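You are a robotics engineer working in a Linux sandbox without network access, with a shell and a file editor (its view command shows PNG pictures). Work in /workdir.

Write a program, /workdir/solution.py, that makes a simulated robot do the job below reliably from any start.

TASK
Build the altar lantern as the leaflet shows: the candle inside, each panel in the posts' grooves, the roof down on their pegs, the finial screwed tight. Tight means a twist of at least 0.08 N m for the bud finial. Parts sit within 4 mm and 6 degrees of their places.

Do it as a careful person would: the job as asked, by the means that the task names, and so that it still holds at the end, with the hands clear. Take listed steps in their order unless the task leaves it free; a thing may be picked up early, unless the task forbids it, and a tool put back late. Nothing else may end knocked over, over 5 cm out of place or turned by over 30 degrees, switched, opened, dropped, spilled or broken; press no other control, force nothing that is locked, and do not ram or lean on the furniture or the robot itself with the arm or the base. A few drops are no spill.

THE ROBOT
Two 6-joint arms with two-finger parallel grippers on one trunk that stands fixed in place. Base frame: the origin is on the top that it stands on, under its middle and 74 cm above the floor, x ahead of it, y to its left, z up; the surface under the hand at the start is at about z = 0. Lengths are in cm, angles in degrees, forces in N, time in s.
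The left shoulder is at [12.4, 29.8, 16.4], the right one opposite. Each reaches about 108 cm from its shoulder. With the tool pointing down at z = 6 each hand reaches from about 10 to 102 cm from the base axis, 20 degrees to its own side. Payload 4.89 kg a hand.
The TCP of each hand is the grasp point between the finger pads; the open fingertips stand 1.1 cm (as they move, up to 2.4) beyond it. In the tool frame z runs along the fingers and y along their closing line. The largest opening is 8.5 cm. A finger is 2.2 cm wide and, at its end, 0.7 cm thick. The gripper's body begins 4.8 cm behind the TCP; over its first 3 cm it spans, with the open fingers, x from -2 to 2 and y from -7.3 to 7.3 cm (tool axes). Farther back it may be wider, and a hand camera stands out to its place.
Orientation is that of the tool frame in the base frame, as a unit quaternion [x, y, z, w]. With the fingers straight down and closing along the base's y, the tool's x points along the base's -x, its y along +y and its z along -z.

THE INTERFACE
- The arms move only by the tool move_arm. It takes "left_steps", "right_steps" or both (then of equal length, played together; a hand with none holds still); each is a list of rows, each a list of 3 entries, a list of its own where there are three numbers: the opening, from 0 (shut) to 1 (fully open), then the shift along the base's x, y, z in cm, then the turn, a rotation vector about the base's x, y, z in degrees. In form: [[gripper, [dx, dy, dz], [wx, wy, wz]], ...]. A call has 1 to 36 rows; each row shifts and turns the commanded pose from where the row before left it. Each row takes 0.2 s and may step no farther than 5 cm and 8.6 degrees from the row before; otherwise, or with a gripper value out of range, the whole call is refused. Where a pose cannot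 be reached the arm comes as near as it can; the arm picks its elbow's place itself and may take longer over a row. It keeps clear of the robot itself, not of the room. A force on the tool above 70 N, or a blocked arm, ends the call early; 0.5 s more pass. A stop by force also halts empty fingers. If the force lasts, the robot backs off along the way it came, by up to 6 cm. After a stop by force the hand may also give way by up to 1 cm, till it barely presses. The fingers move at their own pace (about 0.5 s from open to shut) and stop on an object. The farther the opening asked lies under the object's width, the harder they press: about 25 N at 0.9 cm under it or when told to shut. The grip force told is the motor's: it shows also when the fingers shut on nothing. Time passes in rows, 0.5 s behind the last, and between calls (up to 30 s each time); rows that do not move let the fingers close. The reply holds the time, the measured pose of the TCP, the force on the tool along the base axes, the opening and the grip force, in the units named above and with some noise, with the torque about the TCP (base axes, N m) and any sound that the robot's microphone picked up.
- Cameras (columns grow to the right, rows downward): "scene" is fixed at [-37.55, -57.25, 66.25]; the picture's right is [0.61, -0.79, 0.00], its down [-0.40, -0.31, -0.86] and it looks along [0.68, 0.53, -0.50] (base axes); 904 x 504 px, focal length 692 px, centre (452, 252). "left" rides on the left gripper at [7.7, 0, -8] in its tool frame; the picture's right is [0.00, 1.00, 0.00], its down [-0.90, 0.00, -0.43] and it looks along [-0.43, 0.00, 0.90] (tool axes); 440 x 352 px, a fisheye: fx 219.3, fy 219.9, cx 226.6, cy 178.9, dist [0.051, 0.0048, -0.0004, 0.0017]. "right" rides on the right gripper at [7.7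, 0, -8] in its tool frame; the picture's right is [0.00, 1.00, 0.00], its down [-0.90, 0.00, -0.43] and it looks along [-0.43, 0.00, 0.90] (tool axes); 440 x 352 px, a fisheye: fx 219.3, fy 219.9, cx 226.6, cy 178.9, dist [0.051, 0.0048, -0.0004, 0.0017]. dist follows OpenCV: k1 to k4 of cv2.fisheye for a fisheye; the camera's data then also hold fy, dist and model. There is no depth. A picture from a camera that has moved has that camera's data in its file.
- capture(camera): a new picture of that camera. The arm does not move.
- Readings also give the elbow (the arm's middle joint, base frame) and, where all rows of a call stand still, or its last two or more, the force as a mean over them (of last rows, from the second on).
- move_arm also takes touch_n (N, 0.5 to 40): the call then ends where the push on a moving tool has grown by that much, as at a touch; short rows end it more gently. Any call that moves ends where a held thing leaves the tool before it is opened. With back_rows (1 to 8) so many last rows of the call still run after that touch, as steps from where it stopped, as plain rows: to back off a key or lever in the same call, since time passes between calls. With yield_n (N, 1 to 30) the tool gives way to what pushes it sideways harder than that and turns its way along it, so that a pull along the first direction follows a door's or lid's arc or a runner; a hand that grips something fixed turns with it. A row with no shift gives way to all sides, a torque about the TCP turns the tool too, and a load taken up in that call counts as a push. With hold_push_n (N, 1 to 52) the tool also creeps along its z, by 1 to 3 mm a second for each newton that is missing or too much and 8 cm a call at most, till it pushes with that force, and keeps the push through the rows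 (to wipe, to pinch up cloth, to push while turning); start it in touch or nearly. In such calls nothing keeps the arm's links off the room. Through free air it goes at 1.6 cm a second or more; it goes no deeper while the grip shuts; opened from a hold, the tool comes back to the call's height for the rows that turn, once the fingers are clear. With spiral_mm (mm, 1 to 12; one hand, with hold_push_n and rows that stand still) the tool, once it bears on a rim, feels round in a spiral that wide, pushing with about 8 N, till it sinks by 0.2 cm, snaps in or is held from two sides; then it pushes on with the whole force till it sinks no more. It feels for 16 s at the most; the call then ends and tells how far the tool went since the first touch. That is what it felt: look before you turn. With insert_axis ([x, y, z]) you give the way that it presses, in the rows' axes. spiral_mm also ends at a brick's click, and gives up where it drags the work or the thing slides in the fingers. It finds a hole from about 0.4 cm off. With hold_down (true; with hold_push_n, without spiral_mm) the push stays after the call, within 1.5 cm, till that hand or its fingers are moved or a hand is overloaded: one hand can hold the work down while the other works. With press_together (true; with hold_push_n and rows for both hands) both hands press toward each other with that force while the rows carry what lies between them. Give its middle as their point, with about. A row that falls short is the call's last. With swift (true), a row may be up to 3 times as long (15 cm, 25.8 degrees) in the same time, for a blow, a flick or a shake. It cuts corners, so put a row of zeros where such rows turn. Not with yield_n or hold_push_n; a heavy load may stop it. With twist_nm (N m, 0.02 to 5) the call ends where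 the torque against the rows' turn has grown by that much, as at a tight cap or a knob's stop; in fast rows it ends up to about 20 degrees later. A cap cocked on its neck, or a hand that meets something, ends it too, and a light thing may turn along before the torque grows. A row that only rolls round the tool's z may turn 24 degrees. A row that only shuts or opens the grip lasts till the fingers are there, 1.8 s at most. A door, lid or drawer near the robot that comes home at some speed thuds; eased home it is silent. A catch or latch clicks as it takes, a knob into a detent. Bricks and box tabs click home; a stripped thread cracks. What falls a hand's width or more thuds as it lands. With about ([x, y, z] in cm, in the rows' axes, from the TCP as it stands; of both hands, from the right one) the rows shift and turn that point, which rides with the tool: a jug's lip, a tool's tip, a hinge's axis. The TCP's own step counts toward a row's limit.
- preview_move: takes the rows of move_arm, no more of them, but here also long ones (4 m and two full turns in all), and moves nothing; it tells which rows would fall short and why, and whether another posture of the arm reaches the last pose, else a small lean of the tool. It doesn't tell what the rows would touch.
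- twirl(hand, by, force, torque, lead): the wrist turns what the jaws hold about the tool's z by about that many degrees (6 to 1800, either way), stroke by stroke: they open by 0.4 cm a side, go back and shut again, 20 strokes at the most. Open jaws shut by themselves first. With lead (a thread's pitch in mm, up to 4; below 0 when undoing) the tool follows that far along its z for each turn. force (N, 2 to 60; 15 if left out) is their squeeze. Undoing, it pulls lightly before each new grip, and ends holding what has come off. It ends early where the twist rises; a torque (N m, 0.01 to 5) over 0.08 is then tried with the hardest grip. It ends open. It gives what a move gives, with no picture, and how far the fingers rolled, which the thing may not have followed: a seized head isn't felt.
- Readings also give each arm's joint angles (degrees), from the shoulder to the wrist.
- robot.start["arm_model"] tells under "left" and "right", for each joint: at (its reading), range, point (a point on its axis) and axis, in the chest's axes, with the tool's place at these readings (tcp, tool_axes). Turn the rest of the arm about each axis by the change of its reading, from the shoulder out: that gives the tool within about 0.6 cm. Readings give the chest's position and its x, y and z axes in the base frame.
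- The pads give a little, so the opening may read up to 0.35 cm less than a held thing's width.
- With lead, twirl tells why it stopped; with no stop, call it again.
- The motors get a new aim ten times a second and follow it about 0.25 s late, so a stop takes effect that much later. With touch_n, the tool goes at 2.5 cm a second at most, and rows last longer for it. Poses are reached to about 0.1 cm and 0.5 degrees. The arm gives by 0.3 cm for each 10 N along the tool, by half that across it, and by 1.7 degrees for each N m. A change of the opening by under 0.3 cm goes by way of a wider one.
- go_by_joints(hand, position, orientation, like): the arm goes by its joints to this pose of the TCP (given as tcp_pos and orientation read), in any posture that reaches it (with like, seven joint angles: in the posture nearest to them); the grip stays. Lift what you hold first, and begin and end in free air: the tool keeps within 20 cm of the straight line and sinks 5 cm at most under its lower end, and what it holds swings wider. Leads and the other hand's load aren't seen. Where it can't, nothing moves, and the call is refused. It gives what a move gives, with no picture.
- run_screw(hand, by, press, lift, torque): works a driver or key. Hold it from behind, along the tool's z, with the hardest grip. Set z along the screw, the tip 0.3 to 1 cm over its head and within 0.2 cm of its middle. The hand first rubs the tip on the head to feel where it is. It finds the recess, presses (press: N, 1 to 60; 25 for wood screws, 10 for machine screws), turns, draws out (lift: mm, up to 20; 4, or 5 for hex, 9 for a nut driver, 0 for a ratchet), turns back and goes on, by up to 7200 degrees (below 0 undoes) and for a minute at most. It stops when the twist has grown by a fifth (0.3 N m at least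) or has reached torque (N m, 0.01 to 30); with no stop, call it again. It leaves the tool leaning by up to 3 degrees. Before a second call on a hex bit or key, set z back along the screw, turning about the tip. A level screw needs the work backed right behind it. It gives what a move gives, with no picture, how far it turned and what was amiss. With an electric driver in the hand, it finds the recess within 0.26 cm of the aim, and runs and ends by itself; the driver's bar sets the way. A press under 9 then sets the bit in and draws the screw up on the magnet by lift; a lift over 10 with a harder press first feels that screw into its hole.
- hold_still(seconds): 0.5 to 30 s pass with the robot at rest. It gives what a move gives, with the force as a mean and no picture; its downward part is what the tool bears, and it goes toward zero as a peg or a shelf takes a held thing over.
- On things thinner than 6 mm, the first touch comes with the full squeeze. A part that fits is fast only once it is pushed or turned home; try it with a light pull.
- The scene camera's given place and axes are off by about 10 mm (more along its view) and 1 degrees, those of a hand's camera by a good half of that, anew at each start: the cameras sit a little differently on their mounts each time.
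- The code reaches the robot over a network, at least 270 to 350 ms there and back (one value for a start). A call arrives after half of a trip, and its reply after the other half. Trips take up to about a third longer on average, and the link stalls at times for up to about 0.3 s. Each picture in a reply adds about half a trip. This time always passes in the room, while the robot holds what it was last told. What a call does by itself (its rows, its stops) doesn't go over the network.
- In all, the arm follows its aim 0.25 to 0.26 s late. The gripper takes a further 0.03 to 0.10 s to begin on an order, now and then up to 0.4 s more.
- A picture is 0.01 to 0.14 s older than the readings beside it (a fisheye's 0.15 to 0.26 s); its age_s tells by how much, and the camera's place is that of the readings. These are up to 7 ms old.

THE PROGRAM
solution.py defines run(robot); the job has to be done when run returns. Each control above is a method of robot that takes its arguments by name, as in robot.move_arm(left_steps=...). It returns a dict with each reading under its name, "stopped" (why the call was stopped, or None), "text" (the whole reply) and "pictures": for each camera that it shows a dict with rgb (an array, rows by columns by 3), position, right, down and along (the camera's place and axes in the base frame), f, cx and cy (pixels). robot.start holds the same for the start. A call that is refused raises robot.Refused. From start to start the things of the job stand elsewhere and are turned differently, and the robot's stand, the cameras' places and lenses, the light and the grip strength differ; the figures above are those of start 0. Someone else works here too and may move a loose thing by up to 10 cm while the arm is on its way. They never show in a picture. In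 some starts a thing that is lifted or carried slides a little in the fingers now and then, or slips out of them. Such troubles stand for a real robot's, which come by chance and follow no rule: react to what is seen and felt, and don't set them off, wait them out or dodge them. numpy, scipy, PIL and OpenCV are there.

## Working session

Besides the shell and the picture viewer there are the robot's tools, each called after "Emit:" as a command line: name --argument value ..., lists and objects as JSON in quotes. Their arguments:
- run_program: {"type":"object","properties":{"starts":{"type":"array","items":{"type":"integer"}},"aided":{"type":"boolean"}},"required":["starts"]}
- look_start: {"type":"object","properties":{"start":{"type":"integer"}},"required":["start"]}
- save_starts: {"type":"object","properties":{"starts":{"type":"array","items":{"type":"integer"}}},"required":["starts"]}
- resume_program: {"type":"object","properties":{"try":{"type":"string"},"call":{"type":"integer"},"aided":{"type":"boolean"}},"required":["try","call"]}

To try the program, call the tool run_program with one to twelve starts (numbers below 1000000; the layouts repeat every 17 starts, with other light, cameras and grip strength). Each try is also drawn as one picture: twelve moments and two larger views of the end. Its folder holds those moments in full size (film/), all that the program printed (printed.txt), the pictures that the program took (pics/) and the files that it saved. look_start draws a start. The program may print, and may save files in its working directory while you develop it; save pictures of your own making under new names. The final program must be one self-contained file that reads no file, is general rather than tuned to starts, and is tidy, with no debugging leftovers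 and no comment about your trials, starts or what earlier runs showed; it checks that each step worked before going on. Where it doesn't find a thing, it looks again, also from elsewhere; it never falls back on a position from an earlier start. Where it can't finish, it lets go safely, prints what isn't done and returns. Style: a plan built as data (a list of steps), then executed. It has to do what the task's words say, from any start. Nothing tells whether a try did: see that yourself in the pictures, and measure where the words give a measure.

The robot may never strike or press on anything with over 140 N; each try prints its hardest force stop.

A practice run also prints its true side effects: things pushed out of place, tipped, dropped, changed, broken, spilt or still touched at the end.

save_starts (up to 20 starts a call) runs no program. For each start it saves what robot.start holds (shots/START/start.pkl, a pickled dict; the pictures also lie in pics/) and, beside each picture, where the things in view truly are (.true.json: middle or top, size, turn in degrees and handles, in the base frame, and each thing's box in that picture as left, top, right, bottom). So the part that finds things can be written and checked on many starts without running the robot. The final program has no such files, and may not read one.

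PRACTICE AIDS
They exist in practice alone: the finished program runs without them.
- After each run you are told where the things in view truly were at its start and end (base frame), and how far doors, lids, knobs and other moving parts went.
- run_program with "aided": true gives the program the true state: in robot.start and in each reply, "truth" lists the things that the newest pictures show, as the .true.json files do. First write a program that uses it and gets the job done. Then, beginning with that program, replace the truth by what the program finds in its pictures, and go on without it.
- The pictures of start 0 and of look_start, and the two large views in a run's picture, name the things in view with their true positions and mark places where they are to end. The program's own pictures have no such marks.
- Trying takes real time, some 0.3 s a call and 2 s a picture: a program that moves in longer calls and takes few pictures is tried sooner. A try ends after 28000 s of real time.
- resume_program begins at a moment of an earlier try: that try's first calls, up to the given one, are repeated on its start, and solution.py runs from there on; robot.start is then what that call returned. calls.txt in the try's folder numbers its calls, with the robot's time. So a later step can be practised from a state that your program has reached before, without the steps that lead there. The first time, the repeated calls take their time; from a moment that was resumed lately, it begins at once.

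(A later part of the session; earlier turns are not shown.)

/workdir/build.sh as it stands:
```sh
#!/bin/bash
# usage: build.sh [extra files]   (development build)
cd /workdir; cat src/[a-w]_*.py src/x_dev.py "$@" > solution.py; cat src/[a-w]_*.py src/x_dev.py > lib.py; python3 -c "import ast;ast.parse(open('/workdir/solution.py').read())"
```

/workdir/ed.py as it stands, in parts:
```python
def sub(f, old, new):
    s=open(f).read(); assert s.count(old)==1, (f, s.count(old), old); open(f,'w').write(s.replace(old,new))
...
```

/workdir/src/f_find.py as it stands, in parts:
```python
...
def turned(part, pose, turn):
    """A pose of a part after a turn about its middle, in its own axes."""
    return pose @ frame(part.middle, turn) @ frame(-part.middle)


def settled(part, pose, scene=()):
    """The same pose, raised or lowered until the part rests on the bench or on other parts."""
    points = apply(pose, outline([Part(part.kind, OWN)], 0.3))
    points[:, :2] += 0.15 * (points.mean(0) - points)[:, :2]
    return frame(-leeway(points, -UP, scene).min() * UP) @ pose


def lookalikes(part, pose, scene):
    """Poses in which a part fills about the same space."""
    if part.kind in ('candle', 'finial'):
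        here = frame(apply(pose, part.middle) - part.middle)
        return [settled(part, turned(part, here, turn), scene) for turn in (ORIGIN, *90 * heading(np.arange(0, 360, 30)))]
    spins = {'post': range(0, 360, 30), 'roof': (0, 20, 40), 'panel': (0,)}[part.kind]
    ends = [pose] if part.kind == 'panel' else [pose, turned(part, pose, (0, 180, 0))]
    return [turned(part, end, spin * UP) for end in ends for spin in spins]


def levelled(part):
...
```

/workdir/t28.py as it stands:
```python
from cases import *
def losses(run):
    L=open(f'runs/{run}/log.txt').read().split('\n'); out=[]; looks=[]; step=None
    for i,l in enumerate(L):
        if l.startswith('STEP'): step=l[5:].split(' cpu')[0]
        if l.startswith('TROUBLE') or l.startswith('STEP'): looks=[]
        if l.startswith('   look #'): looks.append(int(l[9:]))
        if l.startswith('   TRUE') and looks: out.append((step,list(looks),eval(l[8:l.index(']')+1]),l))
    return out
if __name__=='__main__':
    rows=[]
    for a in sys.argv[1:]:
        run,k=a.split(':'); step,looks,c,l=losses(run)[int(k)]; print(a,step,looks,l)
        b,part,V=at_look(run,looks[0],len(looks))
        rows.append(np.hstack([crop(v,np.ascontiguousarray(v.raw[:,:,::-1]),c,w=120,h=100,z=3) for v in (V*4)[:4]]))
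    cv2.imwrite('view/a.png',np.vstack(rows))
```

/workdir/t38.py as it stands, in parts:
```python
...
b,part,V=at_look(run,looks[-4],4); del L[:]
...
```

```bash
cd /workdir; cat src/f_bench.py; cat t38.py t41.py
```

```text
# ---------------------------------------------------------------- the bench

# For each thing: the slices in which it is looked for, and the turn after which it looks the same from afar.
SEARCHES = {'base': ((2,), 60), 'roof': ((2,), 60), 'post rack': ((2, 5, 10), 180), 'panel rack': ((2, 5, 10), 180),
            'candle': ((2, 4), 0), 'finial': ((1.2, 2), 0)}
STATIONS = [(25, 45, 80), (18, 38, 170), (15, 10, 190), (42, 8, -70), (42, 25, 10)]
NO_LOAD = np.zeros((0, 4))


def stations(side):
    """Points from which to look over the left (1) or the right (-1) half of the bench."""
    return [(x, side * y, side * yaw) for x, y, yaw in STATIONS]


def level_play(thing, shift, turn, rise=0, tilt=0):
    """The play of a thing about its middle, in level axes; a lying post may also roll."""
    pivot = np.linalg.inv(thing.pose) @ upright(*apply(thing.pose, thing.middle), bearing(thing.pose[:3, 2]))
    return thing, (shift, shift, rise, 8 if thing.kind == 'post' and thing.lies else tilt, tilt, turn), pivot


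class Bench:
    """What the robot knows of its bench: where things are, and how its arms get about."""

    def __init__(self, robot):
        self.robot = robot
        self.arms = [Arm(robot, side) for side in ('right', 'left')]
        self.things = {kind: Part(kind, np.eye(4)) for kind in SEARCHES}
        self.parts = [*self.things.values()]
        self.parts += [Part(kind, frame(slot), self.things[f'{kind} rack']) for kind in SLOTS for slot in SLOTS[kind]]
        self.missing = [*self.things.values()]
        self.clutter, self.cells = np.zeros((0, 3)), np.zeros((0, 2))
        self.leans = []
        self.active = None
        self.margin = 1.5  # of room on the way to a look; less will do once the bench is mapped

    def other(self, arm):
        return self.arms[arm is self.arms[0]]

    def group(self, root):
        return [part for part in self.parts if part.rides_on(root)]

    def scene(self, *left_out):
        """The parts whose places are known, without those on some roots."""
        return [part for part in self.parts if not any(part.rides_on(root) for root in [*left_out, *self.missing])]

    def columns(self, *left_out):
        return np.vstack([self.clutter, columns_of(self.scene(*left_out, *[arm.hand for arm in self.arms]))])

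    # Getting about.

    def surroundings(self, arm, *left_out):
        other = self.other(arm)
        return Obstacles(self.columns(*left_out), np.vstack([MAST, other.spheres(other.pose)]))

    def sweep(self, arm, swing):
        """The poses by which the tucked arm swings toward a bearing, as far as they are clear."""
        start = float(arm.swing(arm.pose)[0])
        poses = [arm.in_plane(angle, 27, 52) for angle in np.linspace(start, swing, int(abs(swing - start) / 6) + 2)]
        scene = Obstacles(self.columns(), MAST), arm.width, arm.load
        return [poses[0], *itertools.takewhile(lambda pose: arm.clearance(pose, *scene) > 0.8, poses[1:])]

    def parking(self, arm):
        return self.sweep(arm, arm.inward * 110)

    def make_way(self, arm):
        """Parks the other arm behind the trunk."""
        other = self.other(arm)
        poses = self.parking(other)
        if np.linalg.norm(poses[-1][:3] - other.pose[:3]) > 2:
            self.travel(other, poses[0])
            other.follow(poses)
        self.active = arm

    def way(self, arm, goal):
        """The best way to a pose, from the parking place too: (clearance, poses)."""
        lead = [arm.pose]
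        if arm.inward * arm.swing(arm.pose)[0] > 80 and arm.pose[2] > 50:
            lead = self.sweep(arm, arm.inward * np.clip(arm.inward * arm.swing(goal)[0], 0, 60))
        room, poses = arm.route(lead[-1], goal, self.surroundings(arm), max(arm.width, arm.grip), arm.load)
        return room, poses if poses is None else np.vstack([*lead[1:], poses])

    def travel(self, arm, goal):
        room, poses = self.way(arm, goal)
        log('travel', arm.side, np.array(goal), 'room %.1f' % room)
        if room < 0.5:
            raise Trouble(f'the {arm.side} arm has no clear way')
        arm.follow(poses)

    def withdraw(self):
        """Draws the working hand up, clear of the work; an arm that is stretched too far for that is also drawn in."""
        arm = self.active
        if arm:
            goal = raised(arm.pose, np.clip(45 - arm.pose[2], 0, 12))
            swing, out = arm.swing(arm.pose)
            self.travel(arm, goal if self.way(arm, goal)[0] >= 0.5 else arm.in_plane(swing, np.clip(out - 15, 27, 55), 42))

    # Looking.

    def look(self, arm):
        """Takes a picture; the camera's given axes are finer than the arm's reading, but lean by a steady amount."""
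        picture = self.robot.capture(camera=arm.side)['pictures'][arm.side]
        tool = arm.tool.copy()
        axes = Rotation.from_matrix(np.transpose([picture[name] for name in ('right', 'down', 'along')]))
        tool[:3, :3] = axes.as_matrix() @ CAMERA[:3, :3].T
        self.leans.append(turn_between(tool, arm.tool))
        tool[:3, :3] = frame(turn=np.median(self.leans, 0))[:3, :3] @ tool[:3, :3]
        arm.hand.local = tool
        root, middle, _, _ = arm.shape(arm.pose, arm.width, NO_LOAD)
        other = self.other(arm)
        view = View(picture, tool, arm.mount, arm.width, np.vstack([MAST, root[0], middle[0, :-8], other.spheres(other.pose)]))
        keep(self, arm, view, picture)
        return view

    def look_at(self, arm, target, distance, yaws, aside=0.0):
        """A view of a point from the first of these sides that can be reached, or None."""
        for yaw in yaws:
            camera = tool_frames(tool_pose(ORIGIN, yaw)) @ CAMERA
            room, poses = self.way(arm, tool_pose(target - apply(camera, (aside, 0, distance)), yaw))
            if room > self.margin and not arm.refuses(poses):
                arm.follow(poses)
                return self.look(arm)
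        return None

    def look_round(self, arm, stations, distance):
        """Views of points on the bench, each (x, y, yaw) from about that side."""
        views = [self.look_at(arm, np.array([x, y, 0]), distance, yaw + np.array([0, 30, -30, 60, -60])) for x, y, yaw in stations]
        return [view for view in views if view]

    def sight(self, view, thing):
        """Follows a thing, with all that it carries, in a view; tells False if the view shows it gone."""
        before = thing.local
        share, amount = track([view], self.group(thing), self.scene(), Play(level_play(thing, 0.25, 1.5)))
        log('sight', thing.kind, '%.2f %.0f' % (share, amount), six(np.linalg.inv(before) @ thing.local))
        if share < 0.55 or amount < 15:
            thing.local = before
        return share > 0.3 or amount < 15

    def fit(self, thing, views, *play):
        """Fits a roughly placed thing to the views that show it best; tells what share of its edges agrees."""
        group, scene = self.group(thing), self.scene() + self.group(thing)
        shown = [Edges(view, group, scene, 1).weight.sum() for view in views]
        best = [views[index] for index in np.argsort(shown)[::-1][:4]]
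        track(best, group, scene, Play(level_play(thing, *play)))
        return refine(best, group, scene, Play(level_play(thing, *play)), 3)[0]

    def candidates(self, survey, thing):
        levels, period = SEARCHES[thing.kind]
        return survey.candidates(self.group(thing), levels, np.arange(0, max(period, 1), 6) - period / 2, columns_of(self.scene()))

    def sketch(self, views):
        """Places the large things roughly, by their colours and shapes alone."""
        survey = Survey(views, 0.5)
        for thing in [thing for thing in self.missing if SEARCHES[thing.kind][1]]:
            for score, pose in self.candidates(survey, thing)[:1]:
                log('sketch', thing.kind, round(float(score), 2), np.r_[pose[:2, 3], bearing(pose[:3, 0])])
                if score > 0.4:
                    thing.local = pose
                    self.missing.remove(thing)

    def find(self, views):
        """Places those missing things whose colours and edges the views show."""
        survey = Survey(views, 0.5)
        for thing in [thing for thing in self.missing if thing.kind in SEARCHES]:
            trials = []
            for score, pose in self.candidates(survey, thing):
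                for flip in (0, 180) if thing.kind == 'post rack' else (0,):
                    thing.local = pose @ upright(0, 0, 0, flip)
                    trials.append((score, self.fit(thing, views, 0.7, 5), thing.local))
            log('find', thing.kind, [(round(float(a), 2), round(float(b), 2), np.r_[c[:2, 3], bearing(c[:3, 0])]) for a, b, c in trials])
            trials = [trial for trial in trials if trial[1] > 0.6]
            if trials:
                thing.local = max(trials, key=lambda trial: trial[0] * trial[1])[2]
                self.missing.remove(thing)

    def map_clutter(self, views):
        feet = [arm.foot[:2] for arm in self.arms] + [MAST[0, :2]]
        survey, known = Survey(views, 1.0), columns_of(self.scene())
        self.clutter = survey.clutter(known, feet)
        bench = binary_erosion((survey.slice(1, 'bench') > 0.5) | survey.footprint(known), iterations=2)
        self.cells = survey.grid[bench & (survey.grid[..., 0] > -1)]

    def set_camera(self, arm):
        """Learns how an arm's camera sits on its mount from views of the base; returns them, or none if they disagree."""
        base = self.things['base']
        top = apply(base.pose, BASE_TOP * UP)
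        swing = arm.swing(tool_pose(top, 0))[0]
        views = [self.look_at(arm, top, distance, swing + roll + np.array([0, 20, -20, 40, -40]), aside)
                 for roll, distance, aside in ((-150, 25, 0), (-90, 32, 9), (-30, 25, 0), (30, 32, -9), (90, 25, 0), (150, 32, 9))]
        views = [view for view in views if view]
        scene, edges = self.scene(), []
        for view in views:
            edges.append(Edges(view, [base], scene, 24))
            play = Play((base, (0.8, 0.8, 0.6, 0, 0, 2.5), OWN))
            play.hunt(edges[-1:])
            play.set(0 * play.now)
        if len(views) >= 3:
            play = Play((arm.mount, (0.6, 0.6, 0.8, 0.6, 0.6, 0.6), OWN), level_play(base, 1, 3))
            play.solve(edges, (20, 8, 3, 1.5))
            share, _ = refine(views, [base], scene, play)
            log('calibrate', arm.side, len(views), round(share, 2), play.now, np.r_[base.pose[:2, 3], bearing(base.pose[:3, 0])])
            if share > 0.8:
                return views
            play.set(0 * play.now)
        return []

    def calibrate(self, arm):
        """Sets an arm's camera, looking for the base anew while that fails; returns the views that served."""
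        base = self.things['base']
        for distance in (55, 48, 40):
            if base in self.missing:
                self.sketch(self.look_round(arm, stations(1) + stations(-1), distance))
            if base not in self.missing:
                views = self.set_camera(arm)
                if views:
                    return views
                self.missing.append(base)
        raise Trouble(f'the {arm.side} camera does not show the base')

    def explore(self):
        """Finds the kit and whatever else stands about, and sets both cameras; returns the views taken."""
        views = []
        for arm in self.arms:
            arm.unfold()
        for arm in self.arms:
            swing = float(arm.swing(arm.pose)[0])
            arm.follow([raised(arm.pose, 38 - arm.pose[2])])
            for roll, out in ((-135, 40), (-45, 45), (45, 34), (135, 42)):
                arm.follow(arm.leg(arm.unwound(arm.pose), arm.in_plane(swing, out, 44, arm.inward * roll)))
                views.append(self.look(arm))
        self.sketch(views)
        self.map_clutter(views)
        for arm in self.arms:
            self.make_way(arm)
            views += self.look_round(arm, stations(-arm.inward), 55) + self.calibrate(arm)
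        self.missing = [*self.things.values()]
        self.find(views)
        self.map_clutter(views)
        self.margin = 0.5
        return views
from t28 import *
run='039_start820'; step,looks,c,l=losses(run)[-1]
b,part,V=at_look(run,looks[-4],4); del L[:]
scene=b.scene(); tr=Traces(V,'red',scene,b.clutter)
for pk in tr.peaks(b.cells):
    T=tr.fill(part,pk); print('peak',pk,'fill',apply(T,part.middle),T[:3,2])
b.locate(part,V,0.75); print('\n'.join(L)); print(c)
from t28 import *
import multiprocessing as mp
def one(a):
    run,(step,looks,c,l)=a
    n=len(looks) if len(looks)<5 or step.startswith(('post','panel')) else 4
    b,part,V=at_look(run,looks[-n],n); del L[:]; b.locate(part,V,0.75); p=apply(part.pose,part.middle)
    out=f"{run[-3:]} {step} {l[8:].split('off')[0]} found {p} up {part.pose[2,2]:.3f} {[x for x in L if x.startswith('LOCATE')][-1].split()[2]} {'MISSING' if part in b.missing else ''}"
    if part in b.missing: return out
    def move(part,seat):
        nonlocal out
        g=b.approach(part,seat); out+=f"\n    move {g.arm.side} {pose_of(part.pose@g.local).round(0)} -> {pose_of(place_of(seat,g.spin)@g.local).round(0)} {L[-2][-14:]}"; part.carrier,part.local=seat.onto,seat.local@upright(0,0,0,g.spin)
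    b.move=move; b.inspect=lambda p:None; b.find_roll=lambda p:None; t=time.time(); st=next(s for s in PLAN if s.name==step)
    try: b.mount(part,Seat(b.things[st.onto],st.local,st.entry))
    except Trouble as e: out+=f'\n    FAIL {e}'
    return out+' %.0fs'%(time.time()-t)
if __name__=='__main__':
    jobs=[(r.split('/')[-2],x) for a in sys.argv[1:] for r in sorted(glob.glob(f'runs/{a}*/explore.pkl')) for x in losses(r.split('/')[-2])]
    with mp.Pool(2) as P:
        for r in P.imap(one,jobs): print(r,flush=True)
```

```bash
cd /workdir; cat src/g_build.py src/h_plan.py src/y_run.py
```

```text
# ---------------------------------------------------------------- handling the parts

# height: of the TCP over the part's foot; bite: how far the fingers reach down its sides;
# opening, shut, width: of the jaws before, asked and when holding; turns, pitches: of the tool about the part, best first;
# period: the turn after which the part fits its place again; twists: what eases it past the rim of its place;
# play: how it may shift in the jaws (a panel shows the camera only its edge, so its slide is felt instead).
Handling = namedtuple('Handling', 'height bite opening shut width turns pitches period twists play')
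ANY_TURN = range(0, 360, 30)
ROUND_PLAY, DANGLING_PLAY = (0.1, 0.02, 0.15, 0, 1.0, 0), (0.05, 0.05, 0.1, 5.0, 1.5, 1.0)
STANDING = {
    'candle': Handling(3.6, 2.8, 6.0, 2.9, 3.75, ANY_TURN, (0, 20, 35), 30, (), ROUND_PLAY),
    'post': Handling(11.5, 2.9, 3.4, 1.0, 2.0, (0, 10, -10, 180), (0, 15), 360, (2, -4, 6, -8), (0.05, 0.02, 0.15, 0.1, 1.0, 4.0)),
    'panel': Handling(9.2, 3.2, 1.7, 0.0, 0.5, (0, 180), (0, 15), 180, (), None),
    'roof': Handling(5.95, 1.5, 5.0, 2.2, 3.4, ANY_TURN, (0,), 60, (1.5, -3), (0.1, 0.02, 0.1, 0.1, 1.0, 2.0)),
    'finial': Handling(2.75, 1.7, 4.6, 1.8, 2.65, ANY_TURN, (0, 20, 35), 30, (), ROUND_PLAY),
}
SLANTS = (45, 60, -60, 30, -45, -30, 75, -75, 90, -90, 15, 0, 105, -105)
LYING = {
    'candle': STANDING['candle']._replace(height=2.6, bite=1.0, pitches=SLANTS),
    'post': STANDING['post']._replace(height=9.5, bite=1.0, opening=4.0, pitches=SLANTS, period=180,
                                      twists=(2.5, -5, 7.5, -10, 12.5, -15)),
    'panel': STANDING['panel']._replace(height=8.0, bite=1.0, opening=7.2, shut=4.8, width=5.76, pitches=SLANTS, twists=(1.5, -3),
                                        play=(0.1, 0.02, 0.15, 0.3, 3.0, 0.5)),
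    'finial': STANDING['finial']._replace(height=1.9, bite=0.8, pitches=SLANTS),
}
ON_EDGE = STANDING['panel']._replace(height=8.6, bite=1.0, opening=2.0, pitches=SLANTS, twists=(1.5, -3))
HOVER, LIFT = 3.2, 3.0
PROBES = [ORIGIN] * 2 + [radius * heading(angle + 450 * radius) for radius in (0.1, 0.2) for angle in (0, 180, 90, 270)]
THREAD_PITCH, THREAD_TURNS, TIGHT = 0.1, 6, 0.12
ATTEMPTS = 5

# A grasp is the tool's frame in the part's, and the turn with which the part is then set down.
Grasp = namedtuple('Grasp', 'arm how local spin')
Step = namedtuple('Step', 'name action kind onto local entry')


def grip_frame(how, turn, pitch):
    return tool_frames(tool_pose((how.height + 0.012 * abs(pitch) * (how.bite > 1)) * UP, turn, pitch))


def undersides(part):
    """The handlings for a part that leans or lies, each with the way to what bears it and how far that is, in its own axes."""
    if part.kind == 'panel':
        yield LYING['panel'], np.copysign(1, -part.pose[2, 1]) * heading(90), PANEL_THICKNESS / 2
        if abs(part.pose[2, 1]) < 0.2:
            yield ON_EDGE, np.copysign(1, -part.pose[2, 0]) * heading(0), 2.2
    elif part.kind in LYING:
        yield LYING[part.kind], heading(bearing(-part.pose[2])), LYING[part.kind].width / 2


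def holds(part):
    """The ways for a hand to hold a part as it stands, leans or lies: (handling, the tool's frame in the part's, awkwardness)."""
    found, how, edges = [], STANDING[part.kind], outline([Part(part.kind, OWN)])
    stands = part.pose[2, 2] > 0.995 if part.kind in SLOTS else not part.lies
    for turn, pitch in itertools.product(how.turns, how.pitches if stands else ()):
        found.append((how, grip_frame(how, turn, pitch), pitch / 10 + 0.6 * how.turns.index(turn) * (part.kind == 'post')))
    for how, down, under in undersides(part) if part.astray else ():
        lowers = {'post': (0, 2, 4, 6), 'panel': (0, 2)}.get(part.kind, (0,))
        for turn, pitch, lower in itertools.product(bearing(down) + np.array([0, 180]), how.pitches, lowers):
            tool = frame(-lower * UP) @ grip_frame(how, turn, pitch)
            # The fingertips stop short of what the part lies or leans on.
            tips = apply(tool, np.c_[rectangle(2.2, how.width), np.full(4, fingertip(how.width))])
            beyond = down * np.sign(tool[:3, 2] @ down + 0.01)
            tool = frame(-max((tips @ beyond).max() - under + 0.08, 0) * beyond) @ tool
            body = hand_spheres(how.opening)[:5]
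            if (part.pose @ tool)[2, 2] < -0.45 and (cdist(edges, apply(tool, body[:, :3])) > body[:, 3] + 0.3).all():
                found.append((how, tool, 0.15 * (how.pitches.index(pitch) + lower) + 5 * stands + 2 * (how is ON_EDGE)))
    return found


def deepened(how, tool, places, scene):
    """A hold by the fingertips, made as much deeper as there is room behind the part in each of some places."""
    tips = np.c_[np.vstack([rectangle(2.2, how.width + more) for more in (-1, 0, 1.4)]), np.full(12, fingertip(how.width))]
    room = min(leeway(apply(place @ tool, tips), (place @ tool)[:3, 2], scene).min() for place in places)
    return tool @ frame(np.clip(room - 0.1, 0, 0.7) * UP)


def standoff(part, grasp):
    """How far over its grip the open hand stands to look at a part."""
    over = outline([part])[:, 2].max() - (part.pose @ grasp.local)[2, 3]
    return max(over + fingertip(grasp.how.opening) + 2.0, 4.0)


def load_of(part, in_hand):
    """Spheres, in the tool frame, of a part that is held like this."""
    points = outline([Part(part.kind, in_hand)], 1.5)
    return np.c_[points, np.full(len(points), 0.4)]


class Builder(Finder):
    """Takes parts and sets them in their places."""

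    turns = 0.0  # that the finial has made on its thread
    put_off = ()  # the parts for which there was no room in this step
    gripped = None  # the held part's frame in the hand, and the width of the jaws, when they shut

    def grasps(self, part, seat):
        """The ways to take a part and to set it down, best first: (cost, grasp)."""
        # The fingers are known to fit between a standing part's neighbours on its rack and on the lantern.
        columns = [self.columns(), self.columns(part if part.astray else part.root), self.columns(part, (seat.onto or part).root)]
        # The shapes are rough, so a part that is astray is tried with less room; a lying post only if waiting has not helped.
        needed = 0.4 if part.kind == 'post' and part.lies and part not in self.put_off else -0.5 * part.astray
        ways, rated = [], []
        for how, local, awkward in holds(part):
            for spin in range(0, 360, how.period):
                places = part.pose, place_of(seat, spin)
                hold = deepened(how, local, places, self.scene(part)) if how is LYING['panel'] else local
                ways.append((how, hold, spin, awkward, *[pose_of(place @ hold) for place in places]))
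        for arm in self.arms:
            other = self.other(arm)
            spheres = np.vstack([MAST, other.spheres(self.parking(other)[-1])])
            every, by_source, by_seat = [Obstacles(each, spheres) for each in columns]
            known = {}

            def room(pose, near, opening):
                key = (near, *np.round(pose, 2))
                if key not in known:
                    known[key] = min(arm.clearance(pose, near, opening, NO_LOAD),
                                     arm.clearance(raised(pose, 14), every, opening, NO_LOAD), 3.0)
                return known[key]

            for how, hold, spin, awkward, take, put in ways:
                near_seat = by_seat if how is STANDING[part.kind] else by_source
                least = room(take, by_source, how.opening)
                least = min(least, room(put, near_seat, how.opening)) if least > needed else least
                if least > needed:
                    rolls = np.array([wrap(pose[3] - arm.swing(pose)[0]) for pose in (take, put)])
                    cost = (np.abs(rolls).sum() + np.ptp(rolls)) / 600 + 1.5 * (arm is not self.active) + awkward
                    rated.append((cost - least + 3 * (least < 0.4), Grasp(arm, how, hold, spin)))
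        rated.sort(key=lambda entry: entry[0])
        log('grasps', [(g.arm.side[0], pose_of(g.local)[3::2], g.spin, round(float(cost), 1)) for cost, g in rated[:3]], len(rated))
        return rated

    def approach(self, part, seat):
        """Brings the open hand over a part by the best grasp whose whole way is clear; returns that grasp."""
        grasps = [grasp for _, grasp in self.grasps(part, seat)]
        for arm in dict.fromkeys(grasp.arm for grasp in grasps):
            self.make_way(arm)
            tried = []
            for grasp in [grasp for grasp in grasps if grasp.arm is arm]:
                take, put = pose_of(part.pose @ grasp.local), pose_of(place_of(seat, grasp.spin) @ grasp.local)
                if len(tried) == 24 or sum(np.allclose(take, earlier) for earlier in tried) == 2:
                    continue
                tried.append(take)
                arm.grip = grasp.how.opening
                room, there = self.way(arm, raised(take, standoff(part, grasp)))
                scene = self.surroundings(arm, part), grasp.how.width, load_of(part, np.linalg.inv(grasp.local))
                spare, over = arm.route(raised(take, LIFT), raised(put, seat.entry + HOVER), *scene)
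                log('approach', arm.side, pose_of(grasp.local)[3::2], grasp.spin, 'room %.1f %.1f' % (room, spare))
                twist = tool_pose(ORIGIN, np.abs(np.cumsum([0, *grasp.how.twists])).max())
                twisted = [put, put + twist, put - twist]
                if min(room, spare) > 0.5 and arm.gaps(twisted, *scene)[0] > 0 and not arm.refuses(there, [take], over, twisted):
                    arm.follow(there)
                    return grasp
        raise Cramped(f'no arm can take the {part.kind} to its place')

    def shown(self, view, part, local):
        """What share of its edges a view shows of a part near this place on its carrier, and how far off it stands."""
        kept, part.local = part.local, local
        spin = 3 if STANDING[part.kind].period > 30 else 0
        share, _ = track([view], [part], self.scene(), Play((part, (0.1, 0.1, 0.2, 0.5, 0.5, spin), OWN)))
        log('shown', part.kind, '%.2f' % share, six(np.linalg.inv(local) @ part.local))
        off, part.local = np.linalg.norm(part.local[:3, 3] - local[:3, 3]), kept
        return share, off

    def turn_about(self, view, part):
        """Notes if a standing post's grooves face the other way, which does not show while it lies; tells whether they do."""
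        if part.kind != 'post' or part.astray:
            return False
        turns = [part.local, part.local @ upright(0, 0, 0, 180)]
        as_thought, about = [self.shown(view, part, local)[0] for local in turns]
        part.local = turns[bool(about > as_thought + 0.05)]
        return part.local is turns[1]

    def come_to(self, part, seat):
        """Approaches a part until a look from there shows it, and the loose things beside it, in their places."""
        gone = [thing for thing in (self.things['base'], part.root) if thing in self.missing]
        for _ in range(4):
            for thing in gone:
                if thing in self.missing:
                    self.search(thing)
            grasp = self.approach(part, seat)
            view = self.look(grasp.arm)
            near = [thing for thing in self.scene(part) if thing.kind in LOOSE and thing.carrier is None
                    and part.carrier is None and np.linalg.norm(thing.pose[:2, 3] - part.pose[:2, 3]) < 20]
            gone = [thing for thing in (part.root, *near) if not self.sight(view, thing)]
            if not gone and not self.turn_about(view, part):
                return grasp
            self.missing += gone
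        raise Trouble(f'the {part.kind} is not where it was seen')

    def sight_held(self, view, part, grasp):
        """Follows how the held part sits in the jaws; tells how far it has slid down."""
        how, (first, width) = grasp.how, self.gripped
        pivot = upright(0, 0, how.height, bearing(first[1, :3]) - 90)
        if grasp.arm.width < width - 0.1:
            play, guesses = DANGLING_PLAY, [first @ frame((0.3 - how.bite) * UP)]
        elif how.play:
            play, guesses = how.play, [part.local] + [first @ frame(-slide * UP) for slide in np.arange(0.4, how.bite, 0.4)]
        else:
            return 0.0
        trials = [(0.45, guesses[0])]
        for guess in guesses:
            part.local = guess
            share, _ = track([view], [part], self.scene(), Play((part, play, pivot)))
            trials.append((share - 0.06 * (guess is not guesses[0]), part.local))
        part.local = max(trials, key=lambda trial: trial[0])[1]
        log('held', part.kind, np.array([t[0] for t in trials[1:]]), 'foot', part.local[:3, 3] - first[:3, 3], 'turn', turn_between(first, part.local))
        slide = (first[:3, 3] - part.local[:3, 3]) @ first[:3, 2]
        if slide < 0.25:
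            part.local = part.local @ frame(slide * UP)
        return slide

    def reach_down(self, part, grasp):
        """Lowers the open hand round the part that it stands over; returns the pose aimed at."""
        arm, pose = grasp.arm, pose_of(part.pose @ grasp.local)
        if arm.glide(raised(pose, standoff(part, grasp) - 1.2)) or arm.lower(arm.pose[2] - pose[2] - 0.8, 0.5, 6) or arm.glide(pose):
            arm.rise(standoff(part, grasp))
            raise Trouble(f'the fingers met something by the {part.kind}')
        return pose

    def take(self, part, grasp):
        """Shuts the hand that stands over a part on it."""
        arm, pose = grasp.arm, self.reach_down(part, grasp)
        sits = np.linalg.inv(arm.tool) @ part.pose
        arm.set_grip(grasp.how.shut)
        if abs(arm.width - grasp.how.width) > 0.35:
            self.release(part, grasp, None)
            raise Trouble(f'the fingers did not get the {part.kind}')
        part.carrier, part.local = arm.hand, np.linalg.inv(tool_frames(pose)) @ part.pose
        part.local[[0, 2], 3] = sits[[0, 2], 3]
        arm.load, self.gripped = load_of(part, part.local), (part.local, arm.width)

    def lift(self, part, grasp):
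        """Lifts a part, and checks that it has come along."""
        grasp.arm.rise(LIFT)
        if self.sight_held(self.look(grasp.arm), part, grasp) > grasp.how.bite / 4:
            raise Trouble(f'the {part.kind} slid in the fingers')

    def seat_pose(self, part, seat, grasp):
        """The pose of the tool that puts the held part on a seat."""
        return pose_of(place_of(seat, grasp.spin) @ np.linalg.inv(part.local))

    def feel_in(self, part, grasp, seated, entry):
        """Lowers the held part past the rim of its place and presses it home; tells whether it got there."""
        arm, foot, rim = grasp.arm, part.local[:3, 3], max(entry - 0.45, 0.28)

        def height():
            return arm.pose[2] - seated[2]

        touched = height() > entry and (arm.glide(raised(seated, entry + 0.4), foot) or arm.lower(height() - rim + 0.4, 0.12, 4))
        log('ENTRY', touched, 'foot mm', foot_off(arm, seated, foot))
        if height() > entry + 0.35:
            # It meets the rim early, so it has slid down in the jaws.
            part.local = part.local @ frame((entry - height()) * UP)
            return False
        for twist in (0, *grasp.how.twists):
            if height() > rim:
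                arm.push(7, 5, twist, foot)
                log('PUSHED', twist, 'foot mm', foot_off(arm, seated, foot))
        if height() > rim:
            return False
        touched = touched and height() < 0.18 or arm.lower(height() + grasp.how.bite, 0.35, 5)
        for force in (8, 14):
            if height() > 0.18:
                arm.push(force, 8 + int(2.5 * height()))
        log('HOME', touched, 'foot mm', foot_off(arm, seated, foot))
        return touched and height() < max(entry / 3, 0.28)

    def insert(self, part, seat, grasp):
        """Carries the held part to a seat and feels it in, looking again after each miss."""
        arm = grasp.arm
        for probe in PROBES:
            seated = self.seat_pose(part, seat, grasp)
            if np.linalg.norm(arm.pose[:2] - seated[:2]) > 1:
                self.travel(arm, raised(seated, seat.entry + HOVER))
            view = self.look(arm)
            self.sight_held(view, part, grasp)
            if seat.onto and not self.sight(view, seat.onto):
                self.missing.append(seat.onto.root)
                self.search(seat.onto.root)
                continue
            seated = self.seat_pose(part, seat, grasp)
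            seated[:3] += apply(upright(0, 0, 0, seated[3]), probe)
            log('PROBE', part.kind, 10 * probe)
            if self.feel_in(part, grasp, seated, seat.entry):
                return
            arm.rise(self.seat_pose(part, seat, grasp)[2] + seat.entry + 2 - arm.pose[2])
        raise Trouble(f'the {part.kind} does not go into its place')

    def release(self, part, grasp, seat):
        """Opens the hand and draws it off a part that is now on a seat, or (None) somewhere unknown."""
        arm = grasp.arm
        arm.set_grip(grasp.how.opening)
        arm.load = NO_LOAD
        if seat:
            part.carrier, part.local = seat.onto, seat.local @ upright(0, 0, 0, grasp.spin)
        else:
            self.lose(part)
        arm.rise(standoff(part, grasp), 1.0)

    def put_back(self, part, grasp, origin):
        """Returns a held part to where it came from; failing that, sets it down on whatever is under it."""
        grasp = grasp._replace(spin=0)
        try:
            self.insert(part, origin, grasp)
        except Trouble as trouble:
            origin, down = None, isinstance(trouble, Slipped)
            with suppress(Trouble):
                while not down and part.pose[2, 3] > -0.5:
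                    down = grasp.arm.lower(5, 0.4, 4)
        self.release(part, grasp, origin)

    def move(self, part, seat):
        """Takes a part to a seat; the hand is open and clear of it afterwards, whatever happened."""
        grasp = self.come_to(part, seat)
        origin = self.seat_of(part)
        self.seats[part] += [origin, seat]
        self.take(part, grasp)
        try:
            self.lift(part, grasp)
            self.insert(part, seat, grasp)
        except Slipped:
            self.release(part, grasp, None)
            raise
        except Trouble:
            self.put_back(part, grasp, origin)
            raise
        self.release(part, grasp, seat)

    def inspect(self, part):
        """Checks that a part stands on its seat."""
        view = self.look(self.active)
        self.sight(view, part.carrier)
        share, off = self.shown(view, part, part.local)
        if share < 0.5 or off > 0.35:
            self.lose(part)
            raise Trouble(f'the {part.kind} is not seen in its place')

    def effort(self, part, seat):
        """The cost of the best grasp that takes a part to a seat; a panel's foot is from now on the end that serves better."""
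        ends = []
        for part.local in [part.local] + [turned(part, part.local, (0, 180, 0))] * (part.kind == 'panel'):
            ends.append((min([cost for cost, _ in self.grasps(part, seat)], default=np.inf), part.local))
        cost, part.local = min(ends, key=lambda end: end[0])
        return cost

    def clear_spots(self, part):
        """Seats where the bench has most room for a part to rest much as it does now."""
        cells = self.cells[(np.abs(self.cells - [32, 0]) < [16, 50]).all(1)]
        room = cdist(cells, np.vstack([self.columns(part), *[arm.foot for arm in self.arms]])[:, :2]).min(1)
        level = settled(part, levelled(part))
        level[:2, 3] -= apply(level, part.middle)[:2]
        for _ in range(3):
            spot = cells[room.argmax()]
            room[np.linalg.norm(cells - spot, axis=1) < 12] = 0
            yield from (Seat(None, upright(*spot, 0, yaw) @ level, 0.5) for yaw in range(0, 360, 60))

    def detour(self, part, spot, seat):
        """The cost of taking a part to a seat by way of a spot."""
        here, part.local = part.local, spot.local
        onward, part.local = self.effort(part, seat), here
        return onward + (self.effort(part, spot) if onward < np.inf else 0)

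    def rescue(self, part, seat):
        """Takes a part that is astray to a seat; where that is too cramped, by way of a clear spot."""
        if part.kind == 'post' and part.lies:
            self.find_roll(part)
        with suppress(Cramped):
            self.effort(part, seat)
            return self.move(part, seat)
        rated = [(self.detour(part, spot, seat), spot) for spot in list(self.clear_spots(part))]
        for cost, spot in sorted(rated, key=lambda entry: entry[0])[:4]:
            if cost < np.inf:
                with suppress(Cramped):
                    self.effort(part, spot)
                    self.move(part, spot)
                    break
        self.effort(part, seat)
        self.move(part, seat)

    def mount(self, part, seat):
        """Sets a part in its place; a post or panel that is astray is first stood in its rack again."""
        if part in self.missing:
            self.search(part)
            if part.carrier is seat.onto and np.allclose(part.local[:3, 3], seat.local[:3, 3]):
                return
        if part.astray and part.kind in SLOTS:
            self.rescue(part, self.seats[part][0])
        if part.astray:
            self.rescue(part, seat)
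        else:
            self.move(part, seat)
        self.inspect(part)

    def approach_upright(self, part):
        """Brings the open hand over a part so that the wrist has most room to roll; returns that grasp."""
        how = STANDING[part.kind]
        rolls = np.linspace(-110, 110, 12)[:, None] * tool_pose(ORIGIN, 1)
        for arm in (self.active, self.other(self.active)):
            self.make_way(arm)
            arm.grip = how.opening
            scene = self.surroundings(arm, part.root), how.opening, NO_LOAD
            grasps = [Grasp(arm, how, grip_frame(how, turn, 0), 0) for turn in range(0, 360, 15)]
            rooms = [arm.clearance(pose_of(part.pose @ grasp.local) + rolls, *scene) for grasp in grasps]
            grasp = grasps[np.argmax(rooms)]
            pose = pose_of(part.pose @ grasp.local)
            room, there = self.way(arm, raised(pose, standoff(part, grasp)))
            log('upright', arm.side, 'room %.1f %.1f' % (room, max(rooms)))
            if min(room, max(rooms)) > 0.5 and not arm.refuses(there, [pose]):
                arm.follow(there)
                return grasp
        raise Trouble(f'no arm has room to turn the {part.kind}')

    def screw(self, part, seat):
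        """Turns the part that rests on its stud until it is tight."""
        if part in self.missing:
            self.mount(part, self.seats[part][-1])
        grasp = self.approach_upright(part)
        arm = grasp.arm
        self.inspect(part)
        pose, before = self.reach_down(part, grasp), self.turns
        for _ in range(2 * THREAD_TURNS):
            stopped = arm.twirl(360, TIGHT, THREAD_PITCH)
            self.turns += arm.reply['fingers rolled'] / 360
            log('TWIRL', self.turns, arm.pose - pose, stopped)
            if stopped:
                break
            arm.glide(tool_pose(pose[:3] - THREAD_PITCH * (min(self.turns, THREAD_TURNS) - before) * UP, arm.pose[3]))
        tight = 'twist' in stopped and self.turns > THREAD_TURNS - 1
        self.seats[part].append(seat._replace(local=seat.local @ frame(THREAD_PITCH * max(THREAD_TURNS - self.turns, 0) * UP)))
        self.release(part, grasp, self.seats[part][-1])
        if not tight:
            raise Trouble(f'the {part.kind} is not tight after {self.turns:.1f} turns')

    def perform(self, step):
        """Does a step of the plan, trying again after trouble; a post or panel that is hemmed in waits for a later step."""
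        spares = [part for part in self.parts if part.kind == step.kind
                  and not (part.kind in SLOTS and part.rides_on(self.things['base']))]
        self.put_off = []
        for _ in range(ATTEMPTS + len(spares)):
            try:
                return step.action(self, spares[0], Seat(self.things[step.onto], step.local, step.entry))
            except Trouble as trouble:
                print(f'{step.name}: {trouble}')
                log('TROUBLE', trouble)
                if isinstance(trouble, Cramped):
                    self.put_off.append(spares[0])
                    spares.append(spares.pop(0))
        raise Trouble(f'{step.name} keeps failing')


# ---------------------------------------------------------------- the plan

PANEL_CIRCLE = POST_CIRCLE * np.cos(np.radians(30))
PLAN = [
    Step('candle', Builder.mount, 'candle', 'base', upright(0, 0, BASE_TOP), 0.6),
    *[Step(f'post {n + 1}', Builder.mount, 'post', 'base',
           upright(0, 0, 0, 60 * n) @ upright(POST_CIRCLE, 0, BASE_TOP - TENON), TENON) for n in range(6)],
    *[Step(f'panel {n + 1}', Builder.mount, 'panel', 'base',
           upright(0, 0, 0, 60 * n + 30) @ upright(PANEL_CIRCLE, 0, BASE_TOP, 90), PANEL_HEIGHT) for n in range(6)],
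    Step('roof', Builder.mount, 'roof', 'base', upright(0, 0, 13.25), 1.0),
    Step('finial on its stud', Builder.mount, 'finial', 'roof', upright(0, 0, 5.85), 0.45),
    Step('finial tight', Builder.screw, 'finial', 'roof', upright(0, 0, 5.25), 0),
]


def run(robot):
    builder, to_do = Builder(robot), list(PLAN)
    try:
        builder.take_stock()
        while to_do:
            log('STEP', to_do[0].name, 'cpu %.0f' % time.process_time())
            builder.perform(to_do[0])
            to_do.pop(0)
    except (Trouble, robot.Refused) as trouble:
        print(f'Stopped: {trouble}. Not done: {", ".join(step.name for step in to_do)}.')
        log('CRASH', traceback.format_exc())
    with suppress(Trouble, robot.Refused):
        builder.withdraw()
```

```bash
cd /workdir; cp -r src src_039; python3 - <<'E'
from ed import *
sub('src/f_find.py',"""[pose, turned(part, pose, (0, 180, 0))]
    return""","""[pose, turned(part, pose, (0, 180, 0))]
    if part.kind == 'roof':
        ends[1] = settled(part, ends[1], scene)
    return""")
E
./build.sh src/y_run.py src/z_dev.py; OMP_NUM_THREADS=1 timeout 550 python3 t38.py
```

```text
peak [35.53  0.29  5.18] fill [34.56 -2.66 13.17] [-0.22 -0.11 -0.97]
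peak [36.06 -7.02 10.  ] fill [35.39 -3.52 13.33] [-0.12 -0.13 -0.98]
peak [41.18 -0.44 10.  ] fill [36.44 -3.88 13.75] [ 0.02 -0.09 -1.  ]
locate seats [0.17, 0.29, 0.17, 0.29, 0.18, 0.29]
locate trial 0.52 [35.94 -2.94 14.11] [-0.07 -0.11 -0.99] False
locate trial 0.21 [35.8  -2.93 13.91] [-0.03 -0.08 -1.  ] False
locate trial 0.52 [35.94 -2.94 14.11] [-0.07 -0.11 -0.99] False
locate trial 0.87 [36.12 -2.65 16.85] [0.06 0.1  0.99] False
locate trial 0.87 [36.12 -2.65 16.85] [0.06 0.1  0.99] False
locate trial 0.61 [36.11 -2.65 16.86] [0.05 0.1  0.99] False
locate trial 0.52 [35.94 -2.94 14.11] [-0.07 -0.11 -0.99] False
locate trial 0.18 [36.15 -3.57 13.76] [-0.06 -0.07 -1.  ] False
locate trial 0.52 [35.94 -2.94 14.11] [-0.07 -0.11 -0.99] False
locate trial 0.87 [36.12 -2.65 16.85] [0.06 0.1  0.99] False
locate trial 0.87 [36.12 -2.65 16.85] [0.06 0.1  0.99] False
locate trial 0.83 [36.12 -2.65 16.86] [0.06 0.1  0.99] False
locate trial 0.52 [35.94 -2.94 14.11] [-0.07 -0.11 -0.99] False
locate trial 0.18 [36.16 -3.49 14.06] [-0.08 -0.04 -1.  ] False
locate trial 0.52 [35.94 -2.94 14.11] [-0.07 -0.11 -0.99] False
locate trial 0.87 [36.12 -2.65 16.85] [0.06 0.1  0.99] False
locate trial 0.87 [36.12 -2.65 16.85] [0.06 0.1  0.99] False
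locate trial 0.87 [36.12 -2.65 16.85] [0.06 0.1  0.99] False
LOCATE roof 0.87 [36.12 -2.65 16.85] [0.06 0.1  0.99]
[36.1, -2.6, 17.4]
```

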